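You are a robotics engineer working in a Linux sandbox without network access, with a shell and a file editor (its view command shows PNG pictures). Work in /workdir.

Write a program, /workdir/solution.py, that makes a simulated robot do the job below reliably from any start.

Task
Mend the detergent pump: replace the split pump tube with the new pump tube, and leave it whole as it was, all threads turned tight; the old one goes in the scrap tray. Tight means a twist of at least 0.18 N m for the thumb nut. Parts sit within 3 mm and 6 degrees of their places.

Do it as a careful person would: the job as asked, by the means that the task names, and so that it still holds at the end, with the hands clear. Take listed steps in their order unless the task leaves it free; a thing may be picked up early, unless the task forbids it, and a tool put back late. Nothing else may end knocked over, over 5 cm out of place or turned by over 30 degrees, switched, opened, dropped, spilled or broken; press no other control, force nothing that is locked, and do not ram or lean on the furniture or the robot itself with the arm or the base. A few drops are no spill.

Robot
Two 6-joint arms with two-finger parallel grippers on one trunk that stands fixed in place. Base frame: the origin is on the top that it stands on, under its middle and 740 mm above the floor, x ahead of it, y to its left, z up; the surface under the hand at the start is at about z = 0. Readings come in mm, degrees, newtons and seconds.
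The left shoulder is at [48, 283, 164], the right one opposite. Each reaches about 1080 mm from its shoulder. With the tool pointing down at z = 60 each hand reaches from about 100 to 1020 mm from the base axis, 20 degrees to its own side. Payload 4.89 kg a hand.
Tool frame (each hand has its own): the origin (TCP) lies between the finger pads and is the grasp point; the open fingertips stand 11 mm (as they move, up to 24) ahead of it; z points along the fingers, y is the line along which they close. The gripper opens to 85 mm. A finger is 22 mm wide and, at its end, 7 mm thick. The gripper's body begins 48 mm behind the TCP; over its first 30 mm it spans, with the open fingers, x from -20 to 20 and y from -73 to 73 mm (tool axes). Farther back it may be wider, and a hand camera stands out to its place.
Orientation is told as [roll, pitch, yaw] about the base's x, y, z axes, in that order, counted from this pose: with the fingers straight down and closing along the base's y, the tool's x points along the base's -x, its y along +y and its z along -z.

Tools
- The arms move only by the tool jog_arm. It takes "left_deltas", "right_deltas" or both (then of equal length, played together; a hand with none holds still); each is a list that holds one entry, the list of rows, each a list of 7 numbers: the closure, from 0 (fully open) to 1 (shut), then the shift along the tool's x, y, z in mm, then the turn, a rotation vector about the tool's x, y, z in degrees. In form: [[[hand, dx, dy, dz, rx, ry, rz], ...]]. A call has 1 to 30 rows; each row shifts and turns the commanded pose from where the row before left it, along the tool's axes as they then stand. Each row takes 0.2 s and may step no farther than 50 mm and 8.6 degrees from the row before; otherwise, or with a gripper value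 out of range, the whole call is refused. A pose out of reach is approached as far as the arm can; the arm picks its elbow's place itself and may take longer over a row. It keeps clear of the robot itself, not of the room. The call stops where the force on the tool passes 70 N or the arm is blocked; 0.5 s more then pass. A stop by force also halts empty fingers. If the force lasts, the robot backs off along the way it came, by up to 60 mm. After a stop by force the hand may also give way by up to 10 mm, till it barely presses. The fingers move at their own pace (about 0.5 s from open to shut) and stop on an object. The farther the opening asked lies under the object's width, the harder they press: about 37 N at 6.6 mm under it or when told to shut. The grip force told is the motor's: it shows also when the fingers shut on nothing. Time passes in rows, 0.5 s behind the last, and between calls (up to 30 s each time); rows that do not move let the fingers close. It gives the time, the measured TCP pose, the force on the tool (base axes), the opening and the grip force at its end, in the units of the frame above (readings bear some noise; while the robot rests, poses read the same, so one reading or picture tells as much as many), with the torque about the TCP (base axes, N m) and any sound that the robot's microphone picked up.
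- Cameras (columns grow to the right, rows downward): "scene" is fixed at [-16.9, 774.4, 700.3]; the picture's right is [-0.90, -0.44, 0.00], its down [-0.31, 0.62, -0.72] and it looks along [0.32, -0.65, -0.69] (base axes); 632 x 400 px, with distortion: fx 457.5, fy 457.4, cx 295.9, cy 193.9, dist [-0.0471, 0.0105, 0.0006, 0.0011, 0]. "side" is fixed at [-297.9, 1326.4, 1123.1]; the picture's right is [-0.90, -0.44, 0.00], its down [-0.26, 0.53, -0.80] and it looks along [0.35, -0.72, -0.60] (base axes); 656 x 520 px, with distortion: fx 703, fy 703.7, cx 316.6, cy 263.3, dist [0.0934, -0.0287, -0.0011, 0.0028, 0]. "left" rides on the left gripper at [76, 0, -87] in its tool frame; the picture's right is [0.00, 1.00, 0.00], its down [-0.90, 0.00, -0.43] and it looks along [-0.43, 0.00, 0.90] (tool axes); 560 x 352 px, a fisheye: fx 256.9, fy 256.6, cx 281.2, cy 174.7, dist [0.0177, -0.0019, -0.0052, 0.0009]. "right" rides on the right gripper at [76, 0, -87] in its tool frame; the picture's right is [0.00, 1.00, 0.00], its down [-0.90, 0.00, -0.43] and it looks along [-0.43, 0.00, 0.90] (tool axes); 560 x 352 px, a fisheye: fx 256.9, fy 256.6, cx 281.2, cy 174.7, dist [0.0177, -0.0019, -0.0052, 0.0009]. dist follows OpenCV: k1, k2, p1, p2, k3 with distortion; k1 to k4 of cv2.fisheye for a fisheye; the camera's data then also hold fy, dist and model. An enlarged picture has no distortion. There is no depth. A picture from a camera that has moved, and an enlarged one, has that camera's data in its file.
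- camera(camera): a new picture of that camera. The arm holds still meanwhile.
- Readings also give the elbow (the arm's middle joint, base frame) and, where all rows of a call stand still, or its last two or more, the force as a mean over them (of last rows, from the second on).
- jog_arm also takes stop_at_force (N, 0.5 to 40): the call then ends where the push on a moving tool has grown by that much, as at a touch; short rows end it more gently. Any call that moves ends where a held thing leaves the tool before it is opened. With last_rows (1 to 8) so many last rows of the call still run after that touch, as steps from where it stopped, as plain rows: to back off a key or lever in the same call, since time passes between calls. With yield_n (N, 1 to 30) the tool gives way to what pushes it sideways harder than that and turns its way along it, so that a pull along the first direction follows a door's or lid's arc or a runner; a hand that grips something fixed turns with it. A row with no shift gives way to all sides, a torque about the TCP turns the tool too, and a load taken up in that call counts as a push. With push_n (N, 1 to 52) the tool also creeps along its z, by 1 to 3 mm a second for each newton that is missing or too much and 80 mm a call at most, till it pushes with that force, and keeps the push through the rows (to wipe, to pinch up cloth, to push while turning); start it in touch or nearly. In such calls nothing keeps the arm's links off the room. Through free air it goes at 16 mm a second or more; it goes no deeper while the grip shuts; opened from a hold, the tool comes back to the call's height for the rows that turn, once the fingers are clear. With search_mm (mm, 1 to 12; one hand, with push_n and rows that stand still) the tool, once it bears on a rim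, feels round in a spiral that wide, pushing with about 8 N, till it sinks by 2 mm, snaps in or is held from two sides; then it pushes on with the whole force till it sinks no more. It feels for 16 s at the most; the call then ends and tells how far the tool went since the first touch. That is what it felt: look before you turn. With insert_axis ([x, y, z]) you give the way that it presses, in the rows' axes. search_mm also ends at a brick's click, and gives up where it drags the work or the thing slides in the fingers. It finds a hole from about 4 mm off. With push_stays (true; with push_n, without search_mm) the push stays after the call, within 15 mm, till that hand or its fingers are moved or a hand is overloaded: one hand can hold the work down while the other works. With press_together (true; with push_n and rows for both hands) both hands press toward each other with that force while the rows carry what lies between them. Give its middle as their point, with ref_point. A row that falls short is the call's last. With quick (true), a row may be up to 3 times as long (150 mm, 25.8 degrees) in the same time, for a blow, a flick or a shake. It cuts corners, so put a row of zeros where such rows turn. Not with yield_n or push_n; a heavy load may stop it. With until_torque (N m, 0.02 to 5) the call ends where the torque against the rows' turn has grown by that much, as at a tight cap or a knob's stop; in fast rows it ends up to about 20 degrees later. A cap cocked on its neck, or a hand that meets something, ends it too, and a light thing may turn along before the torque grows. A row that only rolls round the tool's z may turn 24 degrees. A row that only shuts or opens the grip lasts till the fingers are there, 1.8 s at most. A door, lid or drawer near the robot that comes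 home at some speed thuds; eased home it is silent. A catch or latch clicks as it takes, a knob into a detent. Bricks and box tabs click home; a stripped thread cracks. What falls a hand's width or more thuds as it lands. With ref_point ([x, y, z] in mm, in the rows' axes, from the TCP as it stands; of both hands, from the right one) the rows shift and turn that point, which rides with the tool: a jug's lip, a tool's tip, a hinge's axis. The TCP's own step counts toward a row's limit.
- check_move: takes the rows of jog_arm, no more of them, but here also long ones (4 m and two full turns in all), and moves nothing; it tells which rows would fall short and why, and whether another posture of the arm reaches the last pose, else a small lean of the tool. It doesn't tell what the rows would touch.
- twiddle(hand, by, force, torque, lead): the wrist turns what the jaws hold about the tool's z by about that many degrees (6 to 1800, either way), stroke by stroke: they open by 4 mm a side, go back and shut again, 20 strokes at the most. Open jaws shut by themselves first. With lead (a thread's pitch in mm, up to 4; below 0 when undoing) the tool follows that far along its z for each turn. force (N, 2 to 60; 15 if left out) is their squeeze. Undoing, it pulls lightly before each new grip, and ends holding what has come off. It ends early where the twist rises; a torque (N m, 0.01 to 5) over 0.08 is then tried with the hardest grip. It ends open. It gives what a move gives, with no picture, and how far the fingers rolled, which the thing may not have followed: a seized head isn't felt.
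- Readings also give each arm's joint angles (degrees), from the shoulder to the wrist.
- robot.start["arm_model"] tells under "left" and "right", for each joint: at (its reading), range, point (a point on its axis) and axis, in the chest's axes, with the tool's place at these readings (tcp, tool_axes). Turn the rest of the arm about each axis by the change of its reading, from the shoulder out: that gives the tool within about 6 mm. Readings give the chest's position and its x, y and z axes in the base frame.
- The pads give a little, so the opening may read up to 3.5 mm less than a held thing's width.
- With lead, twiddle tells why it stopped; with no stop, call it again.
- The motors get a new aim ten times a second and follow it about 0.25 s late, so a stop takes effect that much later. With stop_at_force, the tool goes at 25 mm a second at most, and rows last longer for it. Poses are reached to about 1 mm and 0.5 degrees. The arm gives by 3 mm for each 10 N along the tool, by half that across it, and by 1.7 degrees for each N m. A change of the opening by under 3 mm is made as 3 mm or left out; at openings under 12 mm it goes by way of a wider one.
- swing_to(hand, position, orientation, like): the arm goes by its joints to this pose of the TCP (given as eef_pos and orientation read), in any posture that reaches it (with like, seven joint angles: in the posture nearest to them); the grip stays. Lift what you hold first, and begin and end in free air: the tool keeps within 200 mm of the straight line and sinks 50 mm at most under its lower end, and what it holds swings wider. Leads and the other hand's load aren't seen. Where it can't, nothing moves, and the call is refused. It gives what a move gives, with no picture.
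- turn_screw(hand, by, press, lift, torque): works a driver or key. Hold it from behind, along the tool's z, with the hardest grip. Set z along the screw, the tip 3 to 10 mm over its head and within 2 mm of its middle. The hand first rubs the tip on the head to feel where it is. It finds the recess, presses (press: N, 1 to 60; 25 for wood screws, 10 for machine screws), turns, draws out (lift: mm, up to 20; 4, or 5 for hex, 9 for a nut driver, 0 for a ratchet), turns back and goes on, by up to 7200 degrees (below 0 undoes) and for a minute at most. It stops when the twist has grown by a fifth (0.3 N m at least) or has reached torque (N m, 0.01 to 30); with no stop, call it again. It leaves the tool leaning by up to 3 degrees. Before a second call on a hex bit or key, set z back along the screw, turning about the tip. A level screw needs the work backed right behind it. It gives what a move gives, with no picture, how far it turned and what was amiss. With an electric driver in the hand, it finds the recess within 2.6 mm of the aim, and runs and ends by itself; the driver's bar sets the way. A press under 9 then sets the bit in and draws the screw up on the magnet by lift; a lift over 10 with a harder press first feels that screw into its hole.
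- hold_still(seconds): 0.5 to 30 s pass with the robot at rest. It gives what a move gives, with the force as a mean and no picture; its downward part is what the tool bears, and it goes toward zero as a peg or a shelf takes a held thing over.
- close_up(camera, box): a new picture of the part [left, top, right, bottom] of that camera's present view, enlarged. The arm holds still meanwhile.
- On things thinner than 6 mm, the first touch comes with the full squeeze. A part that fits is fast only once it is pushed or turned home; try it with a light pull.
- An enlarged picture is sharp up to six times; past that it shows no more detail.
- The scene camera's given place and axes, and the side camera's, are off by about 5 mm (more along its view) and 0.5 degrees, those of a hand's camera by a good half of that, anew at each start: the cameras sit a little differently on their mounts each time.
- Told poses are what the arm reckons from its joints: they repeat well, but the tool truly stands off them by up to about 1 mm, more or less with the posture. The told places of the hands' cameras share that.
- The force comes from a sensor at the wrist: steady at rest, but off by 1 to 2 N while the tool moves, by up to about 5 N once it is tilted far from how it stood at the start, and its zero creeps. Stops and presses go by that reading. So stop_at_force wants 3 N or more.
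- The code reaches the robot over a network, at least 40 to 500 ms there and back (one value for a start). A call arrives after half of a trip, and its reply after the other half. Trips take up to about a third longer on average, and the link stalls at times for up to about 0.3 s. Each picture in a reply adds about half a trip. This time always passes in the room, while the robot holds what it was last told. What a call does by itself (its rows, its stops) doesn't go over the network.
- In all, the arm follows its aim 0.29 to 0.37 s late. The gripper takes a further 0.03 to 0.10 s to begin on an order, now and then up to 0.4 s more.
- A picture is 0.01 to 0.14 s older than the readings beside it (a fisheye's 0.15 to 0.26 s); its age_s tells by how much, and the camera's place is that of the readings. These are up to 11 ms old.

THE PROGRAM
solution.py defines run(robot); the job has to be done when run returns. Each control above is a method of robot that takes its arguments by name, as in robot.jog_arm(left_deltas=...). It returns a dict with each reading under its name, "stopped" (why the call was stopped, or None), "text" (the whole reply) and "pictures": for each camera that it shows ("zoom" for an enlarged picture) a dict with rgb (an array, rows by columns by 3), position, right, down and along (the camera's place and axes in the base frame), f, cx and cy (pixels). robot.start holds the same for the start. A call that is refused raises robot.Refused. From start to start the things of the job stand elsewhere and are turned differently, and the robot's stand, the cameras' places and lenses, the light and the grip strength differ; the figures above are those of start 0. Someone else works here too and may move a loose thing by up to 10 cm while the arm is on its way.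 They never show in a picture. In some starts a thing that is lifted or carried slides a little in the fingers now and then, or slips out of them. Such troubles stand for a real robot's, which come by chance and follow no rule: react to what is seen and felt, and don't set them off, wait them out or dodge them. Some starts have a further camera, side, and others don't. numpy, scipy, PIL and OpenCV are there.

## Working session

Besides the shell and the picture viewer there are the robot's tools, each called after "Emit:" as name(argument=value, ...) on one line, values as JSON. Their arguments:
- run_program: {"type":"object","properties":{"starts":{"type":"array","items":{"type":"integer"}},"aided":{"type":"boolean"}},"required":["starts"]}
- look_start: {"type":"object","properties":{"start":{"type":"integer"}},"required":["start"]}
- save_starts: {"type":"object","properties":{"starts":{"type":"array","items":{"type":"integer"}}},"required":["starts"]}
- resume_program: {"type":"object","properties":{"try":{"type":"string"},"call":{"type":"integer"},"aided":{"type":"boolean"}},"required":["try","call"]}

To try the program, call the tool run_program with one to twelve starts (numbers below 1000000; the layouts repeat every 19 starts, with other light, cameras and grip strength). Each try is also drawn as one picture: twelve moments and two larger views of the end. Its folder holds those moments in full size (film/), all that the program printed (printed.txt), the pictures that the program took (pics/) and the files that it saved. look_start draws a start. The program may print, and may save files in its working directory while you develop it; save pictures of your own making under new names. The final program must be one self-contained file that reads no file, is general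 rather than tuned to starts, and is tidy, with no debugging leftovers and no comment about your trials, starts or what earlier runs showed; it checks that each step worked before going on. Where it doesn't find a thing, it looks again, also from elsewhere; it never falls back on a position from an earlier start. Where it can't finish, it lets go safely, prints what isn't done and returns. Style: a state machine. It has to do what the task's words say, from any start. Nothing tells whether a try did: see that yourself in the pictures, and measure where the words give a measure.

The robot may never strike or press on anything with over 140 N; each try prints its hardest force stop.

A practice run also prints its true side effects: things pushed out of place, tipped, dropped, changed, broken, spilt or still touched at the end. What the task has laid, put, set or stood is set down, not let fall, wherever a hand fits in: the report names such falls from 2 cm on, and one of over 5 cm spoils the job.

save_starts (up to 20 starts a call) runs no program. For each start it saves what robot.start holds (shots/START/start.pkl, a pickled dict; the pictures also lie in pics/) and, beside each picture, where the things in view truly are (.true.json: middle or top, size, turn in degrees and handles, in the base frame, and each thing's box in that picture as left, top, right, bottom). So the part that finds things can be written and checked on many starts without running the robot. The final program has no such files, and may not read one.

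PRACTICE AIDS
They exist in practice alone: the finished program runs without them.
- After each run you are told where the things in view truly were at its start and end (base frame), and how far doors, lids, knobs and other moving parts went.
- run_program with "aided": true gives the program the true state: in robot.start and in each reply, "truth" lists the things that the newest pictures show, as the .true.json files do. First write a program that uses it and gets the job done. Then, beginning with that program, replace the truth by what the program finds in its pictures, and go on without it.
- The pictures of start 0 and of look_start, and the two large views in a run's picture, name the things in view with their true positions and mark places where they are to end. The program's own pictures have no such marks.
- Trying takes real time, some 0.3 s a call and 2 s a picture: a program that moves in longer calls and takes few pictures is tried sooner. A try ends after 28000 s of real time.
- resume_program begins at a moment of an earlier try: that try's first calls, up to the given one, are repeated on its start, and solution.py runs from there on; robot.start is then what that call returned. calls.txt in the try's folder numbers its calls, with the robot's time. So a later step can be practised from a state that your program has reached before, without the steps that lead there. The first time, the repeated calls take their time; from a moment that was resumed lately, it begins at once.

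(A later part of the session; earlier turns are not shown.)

Emit:
run_program(starts=[92,93,94,95,96,97,98,99,100,101,102,103], aided=true)

```text
start 92: the program ran to its end; ended at 1256 s after 399 calls; force stops 0; side effects: none; picture: runs/034_start92/film.png
truly, at the start (base frame, mm): pump body middle [326.0, 71.0, 53.0], turned -103.0 degrees; new pump tube middle [295.0, 368.0, 24.0], turned -173.0 degrees; pump rotor middle [341.0, 67.0, 73.0], turned -103.0 degrees; pump cover middle [341.0, 67.0, 100.0], turned -103.0 degrees; thumb nut middle [353.0, 118.0, 103.0], turned -103.0 degrees; thumb nut middle [329.0, 17.0, 103.0], turned -103.0 degrees; split pump tube middle [318.0, 73.0, 74.0], turned -103.0 degrees; scrap top [341.0, -237.0, 4.0], turned -98.0 degrees; pump leaflet middle [609.0, 71.0, 133.0], turned -92.0 degrees; spares board middle [328.0, 358.0, 4.0], turned -78.0 degrees; scrap tray middle [341.0, -237.0, 15.0], turned -98.0 degrees
truly, at the end (base frame, mm): pump body middle [323.0, 72.0, 53.0], turned -103.0 degrees; new pump tube middle [314.0, 74.0, 74.0], turned -103.0 degrees; pump rotor middle [337.0, 69.0, 73.0], turned -103.0 degrees; pump cover middle [337.0, 68.0, 100.0], turned -103.0 degrees; thumb nut middle [350.0, 119.0, 103.0], turned -166.0 degrees; thumb nut middle [326.0, 18.0, 103.0], turned -46.0 degrees; split pump tube middle [332.0, -235.0, 20.0], turned -98.0 degrees; scrap top [341.0, -237.0, 4.0], turned -98.0 degrees; pump leaflet middle [609.0, 71.0, 133.0], turned -92.0 degrees; spares board middle [328.0, 358.0, 4.0], turned -78.0 degrees

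start 93: the program ran to its end; ended at 1346 s after 411 calls; force stops 0; side effects: none; picture: runs/034_start93/film.png
truly, at the start (base frame, mm): pump body middle [293.0, 140.0, 53.0], turned -107.0 degrees; new pump tube middle [329.0, 449.0, 22.0], turned -155.0 degrees; pump rotor middle [308.0, 135.0, 73.0], turned -107.0 degrees; pump cover middle [308.0, 135.0, 100.0], turned -107.0 degrees; thumb nut middle [323.0, 185.0, 103.0], turned -107.0 degrees; thumb nut middle [293.0, 86.0, 103.0], turned -107.0 degrees; split pump tube middle [285.0, 142.0, 74.0], turned -107.0 degrees; scrap top [339.0, -195.0, 4.0], turned -68.0 degrees; pump leaflet middle [597.0, 102.0, 133.0], turned -87.0 degrees; spares board middle [326.0, 355.0, 4.0], turned -88.0 degrees; scrap tray middle [339.0, -195.0, 15.0], turned -68.0 degrees
truly, at the end (base frame, mm): pump body middle [290.0, 141.0, 53.0], turned -107.0 degrees; new pump tube middle [282.0, 143.0, 74.0], turned -106.0 degrees; pump rotor middle [304.0, 137.0, 73.0], turned -107.0 degrees; pump cover middle [304.0, 136.0, 100.0], turned -107.0 degrees; thumb nut middle [319.0, 186.0, 103.0], turned -108.0 degrees; thumb nut middle [289.0, 87.0, 103.0], turned -76.0 degrees; split pump tube middle [331.0, -198.0, 20.0], turned -68.0 degrees; scrap top [339.0, -195.0, 4.0], turned -68.0 degrees; pump leaflet middle [597.0, 102.0, 133.0], turned -87.0 degrees; spares board middle [326.0, 355.0, 4.0], turned -88.0 degrees; scrap tray middle [339.0, -195.0, 15.0], turned -68.0 degrees

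start 94: the program ran to its end; ended at 1240 s after 400 calls; force stops 0; side effects: none; picture: runs/034_start94/film.png
truly, at the start (base frame, mm): pump body middle [298.0, 0.0, 53.0], turned -104.0 degrees; new pump tube middle [209.0, 412.0, 24.0], turned -17.0 degrees; pump rotor middle [313.0, -3.0, 73.0], turned -104.0 degrees; pump cover middle [313.0, -3.0, 100.0], turned -104.0 degrees; thumb nut middle [325.0, 47.0, 103.0], turned -104.0 degrees; thumb nut middle [300.0, -54.0, 103.0], turned -104.0 degrees; split pump tube middle [290.0, 2.0, 74.0], turned -104.0 degrees; scrap top [354.0, -198.0, 4.0], turned -96.0 degrees; pump leaflet middle [538.0, 146.0, 133.0], turned -83.0 degrees; scrap tray middle [354.0, -198.0, 15.0], turned -96.0 degrees
truly, at the end (base frame, mm): pump body middle [295.0, 3.0, 53.0], turned -103.0 degrees; new pump tube middle [287.0, 4.0, 74.0], turned -103.0 degrees; pump rotor middle [310.0, -1.0, 73.0], turned -103.0 degrees; pump cover middle [310.0, -1.0, 100.0], turned -103.0 degrees; thumb nut middle [321.0, 50.0, 103.0], turned 172.0 degrees; thumb nut middle [298.0, -51.0, 103.0], turned -112.0 degrees; split pump tube middle [346.0, -197.0, 20.0], turned -96.0 degrees; scrap top [354.0, -198.0, 4.0], turned -96.0 degrees; pump leaflet middle [538.0, 146.0, 133.0], turned -83.0 degrees; spares board middle [284.0, 338.0, 4.0], turned -85.0 degrees; scrap tray middle [354.0, -198.0, 15.0], turned -96.0 degrees

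start 95: the program ran to its end; ended at 1361 s after 461 calls; force stops 0; side effects: none; picture: runs/034_start95/film.png
truly, at the start (base frame, mm): pump body middle [334.0, 22.0, 53.0], turned -40.0 degrees; new pump tube middle [286.0, 444.0, 22.0], turned 59.0 degrees; pump rotor middle [344.0, 34.0, 73.0], turned -40.0 degrees; pump cover middle [344.0, 34.0, 100.0], turned -40.0 degrees; thumb nut middle [304.0, 67.0, 103.0], turned -40.0 degrees; thumb nut middle [384.0, 0.0, 103.0], turned -40.0 degrees; split pump tube middle [329.0, 16.0, 74.0], turned -40.0 degrees; scrap top [326.0, -208.0, 4.0], turned -83.0 degrees; pump leaflet middle [599.0, 114.0, 133.0], turned -92.0 degrees; scrap tray middle [326.0, -208.0, 15.0], turned -83.0 degrees; spares board middle [329.0, 355.0, 4.0], turned -82.0 degrees
truly, at the end (base frame, mm): pump body middle [332.0, 25.0, 53.0], turned -39.0 degrees; new pump tube middle [327.0, 17.0, 74.0], turned -40.0 degrees; pump rotor middle [342.0, 36.0, 73.0], turned -39.0 degrees; pump cover middle [342.0, 36.0, 100.0], turned -39.0 degrees; thumb nut middle [301.0, 69.0, 103.0], turned -58.0 degrees; thumb nut middle [382.0, 4.0, 103.0], turned -36.0 degrees; split pump tube middle [317.0, -209.0, 20.0], turned -84.0 degrees; scrap top [326.0, -208.0, 4.0], turned -83.0 degrees; pump leaflet middle [599.0, 114.0, 133.0], turned -92.0 degrees; spares board middle [329.0, 355.0, 4.0], turned -82.0 degrees; scrap tray middle [326.0, -208.0, 15.0], turned -83.0 degrees
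Trouble in insert (second thumb nut): it does not go home

start 96: the program ran to its end; ended at 1192 s after 382 calls; force stops 0; side effects: none; picture: runs/034_start96/film.png
truly, at the start (base frame, mm): pump body middle [340.0, 33.0, 53.0], turned -117.0 degrees; new pump tube middle [320.0, 354.0, 24.0], turned 104.0 degrees; pump rotor middle [354.0, 26.0, 73.0], turned -117.0 degrees; pump cover middle [354.0, 26.0, 100.0], turned -117.0 degrees; thumb nut middle [377.0, 72.0, 103.0], turned -117.0 degrees; thumb nut middle [330.0, -21.0, 103.0], turned -117.0 degrees; split pump tube middle [333.0, 37.0, 74.0], turned -117.0 degrees; scrap top [384.0, -215.0, 4.0], turned -75.0 degrees; pump leaflet middle [593.0, 177.0, 133.0], turned -84.0 degrees; scrap tray middle [384.0, -215.0, 15.0], turned -75.0 degrees; spares board middle [322.0, 329.0, 4.0], turned -81.0 degrees
truly, at the end (base frame, mm): pump body middle [338.0, 34.0, 53.0], turned -116.0 degrees; new pump tube middle [330.0, 38.0, 74.0], turned -116.0 degrees; pump rotor middle [351.0, 27.0, 73.0], turned -116.0 degrees; pump cover middle [351.0, 26.0, 100.0], turned -116.0 degrees; thumb nut middle [374.0, 74.0, 103.0], turned -86.0 degrees; thumb nut middle [328.0, -19.0, 103.0], turned -165.0 degrees; split pump tube middle [375.0, -217.0, 20.0], turned -75.0 degrees; scrap top [384.0, -215.0, 4.0], turned -75.0 degrees; pump leaflet middle [593.0, 177.0, 133.0], turned -84.0 degrees; spares board middle [322.0, 329.0, 4.0], turned -81.0 degrees; scrap tray middle [384.0, -215.0, 15.0], turned -75.0 degrees

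start 97: the program ran to its end; ended at 729 s after 255 calls; force stops 0; side effects: none; picture: runs/034_start97/film.png
truly, at the start (base frame, mm): pump body middle [328.0, 63.0, 53.0], turned -96.0 degrees; new pump tube middle [315.0, 391.0, 24.0], turned -5.0 degrees; pump rotor middle [343.0, 61.0, 73.0], turned -96.0 degrees; pump cover middle [343.0, 61.0, 100.0], turned -96.0 degrees; thumb nut middle [348.0, 113.0, 103.0], turned -96.0 degrees; thumb nut middle [338.0, 9.0, 103.0], turned -96.0 degrees; split pump tube middle [320.0, 63.0, 74.0], turned -96.0 degrees; scrap top [343.0, -217.0, 4.0], turned -97.0 degrees; pump leaflet middle [575.0, 73.0, 133.0], turned -89.0 degrees; scrap tray middle [343.0, -217.0, 15.0], turned -97.0 degrees; spares board middle [340.0, 341.0, 4.0], turned -86.0 degrees
truly, at the end (base frame, mm): pump body middle [326.0, 63.0, 53.0], turned -95.0 degrees; new pump tube middle [315.0, 391.0, 24.0], turned -5.0 degrees; pump rotor middle [341.0, 62.0, 73.0], turned -96.0 degrees; pump cover middle [150.0, 150.0, 11.0], turned -105.0 degrees; thumb nut middle [364.0, 205.0, 9.0], turned -127.0 degrees; thumb nut middle [351.0, -88.0, 9.0], turned -5.0 degrees; split pump tube middle [317.0, 64.0, 74.0], turned -96.0 degrees; scrap top [343.0, -217.0, 4.0], turned -97.0 degrees; pump leaflet middle [575.0, 73.0, 133.0], turned -89.0 degrees; spares board middle [340.0, 341.0, 4.0], turned -86.0 degrees; scrap tray middle [343.0, -217.0, 15.0], turned -97.0 degrees
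Trouble in set_aside (cover): it slipped out of the fingers
Trouble in take (cover): it is not between the fingers
Trouble in take (cover): it is not between the fingers
Trouble in take (cover): it is not between the fingers
Trouble in take (cover): it is not between the fingers
Trouble in take (cover): it is not between the fingers
Trouble in take (cover): it is not between the fingers
Trouble in take (cover): it is not between the fingers
Not done: putting the cover on the bench.
Not done: putting the rotor on the bench.
Not done: putting the split tube in the scrap tray.
Not done: putting the new tube on the pump.
Not done: putting the rotor on the pump.
Not done: putting the cover on the pump.
Not done: putting the first thumb nut on the pump.
Not done: putting the second thumb nut on the pump.

start 98: the program ran to its end; ended at 1313 s after 419 calls; force stops 0; side effects: none; picture: runs/034_start98/film.png
truly, at the start (base frame, mm): pump body middle [235.0, 147.0, 53.0], turned -139.0 degrees; new pump tube middle [324.0, 357.0, 24.0], turned 142.0 degrees; pump rotor middle [245.0, 136.0, 73.0], turned -139.0 degrees; pump cover middle [245.0, 136.0, 100.0], turned -139.0 degrees; thumb nut middle [284.0, 170.0, 103.0], turned -139.0 degrees; thumb nut middle [206.0, 102.0, 103.0], turned -139.0 degrees; split pump tube middle [230.0, 154.0, 74.0], turned -139.0 degrees; scrap top [322.0, -148.0, 4.0], turned -112.0 degrees; pump leaflet middle [574.0, 9.0, 133.0], turned -92.0 degrees; scrap tray middle [322.0, -148.0, 15.0], turned -112.0 degrees; spares board middle [320.0, 346.0, 4.0], turned -91.0 degrees
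truly, at the end (base frame, mm): pump body middle [233.0, 149.0, 53.0], turned -140.0 degrees; new pump tube middle [227.0, 155.0, 74.0], turned -140.0 degrees; pump rotor middle [242.0, 137.0, 73.0], turned -140.0 degrees; pump cover middle [243.0, 137.0, 100.0], turned -141.0 degrees; thumb nut middle [282.0, 171.0, 103.0], turned 165.0 degrees; thumb nut middle [202.0, 105.0, 103.0], turned -114.0 degrees; split pump tube middle [332.0, -151.0, 20.0], turned 68.0 degrees; scrap top [322.0, -148.0, 4.0], turned -112.0 degrees; pump leaflet middle [574.0, 9.0, 133.0], turned -92.0 degrees; scrap tray middle [322.0, -148.0, 15.0], turned -112.0 degrees; spares board middle [320.0, 346.0, 4.0], turned -91.0 degrees
Trouble in take (new tube): it has moved

start 99: the program ran to its end; ended at 1250 s after 421 calls; force stops 0; side effects: none; picture: runs/034_start99/film.png
truly, at the start (base frame, mm): pump body middle [359.0, -92.0, 53.0], turned -123.0 degrees; new pump tube middle [281.0, 304.0, 24.0], turned -162.0 degrees; pump rotor middle [372.0, -100.0, 73.0], turned -123.0 degrees; pump cover middle [372.0, -100.0, 100.0], turned -123.0 degrees; thumb nut middle [400.0, -56.0, 103.0], turned -123.0 degrees; thumb nut middle [344.0, -144.0, 103.0], turned -123.0 degrees; split pump tube middle [352.0, -87.0, 74.0], turned -123.0 degrees; scrap top [315.0, -282.0, 4.0], turned -93.0 degrees; pump leaflet middle [583.0, -42.0, 133.0], turned -93.0 degrees
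truly, at the end (base frame, mm): pump body middle [357.0, -90.0, 53.0], turned -122.0 degrees; new pump tube middle [350.0, -86.0, 74.0], turned -122.0 degrees; pump rotor middle [370.0, -98.0, 73.0], turned -122.0 degrees; pump cover middle [370.0, -99.0, 100.0], turned -122.0 degrees; thumb nut middle [398.0, -54.0, 103.0], turned -96.0 degrees; thumb nut middle [342.0, -142.0, 103.0], turned -142.0 degrees; split pump tube middle [306.0, -280.0, 20.0], turned -93.0 degrees; scrap top [315.0, -282.0, 4.0], turned -93.0 degrees; spares board middle [329.0, 253.0, 4.0], turned -90.0 degrees; pump leaflet middle [583.0, -42.0, 133.0], turned -93.0 degrees

start 100: the program ran to its end; ended at 1234 s after 388 calls; force stops 1, the hardest at 70 N; side effects: none; picture: runs/034_start100/film.png
truly, at the start (base frame, mm): pump body middle [319.0, -7.0, 53.0], turned -96.0 degrees; new pump tube middle [270.0, 354.0, 24.0], turned 176.0 degrees; pump rotor middle [334.0, -9.0, 73.0], turned -96.0 degrees; pump cover middle [334.0, -9.0, 100.0], turned -96.0 degrees; thumb nut middle [340.0, 43.0, 103.0], turned -96.0 degrees; thumb nut middle [329.0, -61.0, 103.0], turned -96.0 degrees; split pump tube middle [311.0, -6.0, 74.0], turned -96.0 degrees; scrap top [339.0, -188.0, 4.0], turned -85.0 degrees; pump leaflet middle [585.0, 34.0, 133.0], turned -83.0 degrees; scrap tray middle [339.0, -188.0, 15.0], turned -85.0 degrees; spares board middle [339.0, 390.0, 4.0], turned -84.0 degrees
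truly, at the end (base frame, mm): pump body middle [318.0, -5.0, 53.0], turned -96.0 degrees; new pump tube middle [309.0, -5.0, 74.0], turned -96.0 degrees; pump rotor middle [333.0, -7.0, 73.0], turned -96.0 degrees; pump cover middle [332.0, -8.0, 100.0], turned -95.0 degrees; thumb nut middle [338.0, 45.0, 103.0], turned -157.0 degrees; thumb nut middle [327.0, -59.0, 103.0], turned -78.0 degrees; split pump tube middle [330.0, -189.0, 20.0], turned -85.0 degrees; scrap top [339.0, -188.0, 4.0], turned -85.0 degrees; pump leaflet middle [585.0, 34.0, 133.0], turned -83.0 degrees; scrap tray middle [339.0, -188.0, 15.0], turned -85.0 degrees; spares board middle [339.0, 390.0, 4.0], turned -84.0 degrees

start 101: the program ran to its end; ended at 1335 s after 402 calls; force stops 0; side effects: none; picture: runs/034_start101/film.png
truly, at the start (base frame, mm): pump body middle [329.0, 114.0, 53.0], turned -100.0 degrees; new pump tube middle [211.0, 372.0, 24.0], turned -132.0 degrees; pump rotor middle [344.0, 112.0, 73.0], turned -100.0 degrees; pump cover middle [344.0, 112.0, 100.0], turned -100.0 degrees; thumb nut middle [353.0, 163.0, 103.0], turned -100.0 degrees; thumb nut middle [335.0, 60.0, 103.0], turned -100.0 degrees; split pump tube middle [321.0, 116.0, 74.0], turned -100.0 degrees; scrap top [299.0, -241.0, 4.0], turned -80.0 degrees; pump leaflet middle [527.0, 61.0, 133.0], turned -91.0 degrees; scrap tray middle [299.0, -241.0, 15.0], turned -80.0 degrees; spares board middle [273.0, 323.0, 4.0], turned -80.0 degrees
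truly, at the end (base frame, mm): pump body middle [324.0, 116.0, 53.0], turned -100.0 degrees; new pump tube middle [316.0, 117.0, 74.0], turned -100.0 degrees; pump rotor middle [339.0, 113.0, 73.0], turned -100.0 degrees; pump cover middle [340.0, 113.0, 100.0], turned -100.0 degrees; thumb nut middle [348.0, 164.0, 103.0], turned -102.0 degrees; thumb nut middle [330.0, 62.0, 103.0], turned -38.0 degrees; split pump tube middle [291.0, -243.0, 20.0], turned -80.0 degrees; scrap top [299.0, -241.0, 4.0], turned -80.0 degrees; pump leaflet middle [527.0, 61.0, 133.0], turned -91.0 degrees; spares board middle [273.0, 323.0, 4.0], turned -80.0 degrees

start 102: the program ran to its end; ended at 1343 s after 477 calls; force stops 0; side effects: none; picture: runs/034_start102/film.png
truly, at the start (base frame, mm): pump body middle [261.0, 111.0, 53.0], turned -90.0 degrees; new pump tube middle [230.0, 361.0, 24.0], turned -119.0 degrees; pump rotor middle [276.0, 111.0, 73.0], turned -90.0 degrees; pump cover middle [276.0, 111.0, 100.0], turned -90.0 degrees; thumb nut middle [276.0, 163.0, 103.0], turned -90.0 degrees; thumb nut middle [276.0, 59.0, 103.0], turned -90.0 degrees; split pump tube middle [252.0, 111.0, 74.0], turned -90.0 degrees; scrap top [334.0, -213.0, 4.0], turned -116.0 degrees; pump leaflet middle [608.0, 70.0, 133.0], turned -90.0 degrees; spares board middle [332.0, 361.0, 4.0], turned -93.0 degrees; scrap tray middle [334.0, -213.0, 15.0], turned -116.0 degrees
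truly, at the end (base frame, mm): pump body middle [256.0, 113.0, 53.0], turned -89.0 degrees; new pump tube middle [247.0, 113.0, 74.0], turned -89.0 degrees; pump rotor middle [271.0, 113.0, 73.0], turned -89.0 degrees; pump cover middle [272.0, 113.0, 100.0], turned -89.0 degrees; thumb nut middle [270.0, 165.0, 103.0], turned -117.0 degrees; thumb nut middle [272.0, 62.0, 103.0], turned -23.0 degrees; split pump tube middle [326.0, -209.0, 20.0], turned -117.0 degrees; scrap top [334.0, -213.0, 4.0], turned -116.0 degrees; pump leaflet middle [608.0, 70.0, 133.0], turned -90.0 degrees; spares board middle [332.0, 361.0, 4.0], turned -93.0 degrees; scrap tray middle [334.0, -213.0, 15.0], turned -116.0 degrees
Trouble in set_aside (first thumb nut): it slipped out of the fingers
Trouble in take (new tube): it has moved

start 103: the program ran to its end; ended at 1433 s after 407 calls; force stops 0; side effects: none; picture: runs/034_start103/film.png
truly, at the start (base frame, mm): pump body middle [357.0, 39.0, 53.0], turned -113.0 degrees; new pump tube middle [288.0, 363.0, 24.0], turned -97.0 degrees; pump rotor middle [370.0, 34.0, 73.0], turned -113.0 degrees; pump cover middle [370.0, 34.0, 100.0], turned -113.0 degrees; thumb nut middle [390.0, 82.0, 103.0], turned -113.0 degrees; thumb nut middle [350.0, -14.0, 103.0], turned -113.0 degrees; split pump tube middle [349.0, 43.0, 74.0], turned -113.0 degrees; scrap top [320.0, -231.0, 4.0], turned -94.0 degrees; pump leaflet middle [590.0, 59.0, 133.0], turned -90.0 degrees; scrap tray middle [320.0, -231.0, 15.0], turned -94.0 degrees; spares board middle [330.0, 381.0, 4.0], turned -88.0 degrees
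truly, at the end (base frame, mm): pump body middle [353.0, 41.0, 53.0], turned -112.0 degrees; new pump tube middle [345.0, 44.0, 74.0], turned -112.0 degrees; pump rotor middle [367.0, 36.0, 73.0], turned -116.0 degrees; pump cover middle [368.0, 34.0, 100.0], turned -112.0 degrees; thumb nut middle [387.0, 84.0, 103.0], turned -149.0 degrees; thumb nut middle [348.0, -13.0, 103.0], turned -166.0 degrees; split pump tube middle [311.0, -230.0, 20.0], turned -95.0 degrees; scrap top [320.0, -231.0, 4.0], turned -94.0 degrees; pump leaflet middle [590.0, 59.0, 133.0], turned -90.0 degrees; spares board middle [330.0, 381.0, 4.0], turned -88.0 degrees
```

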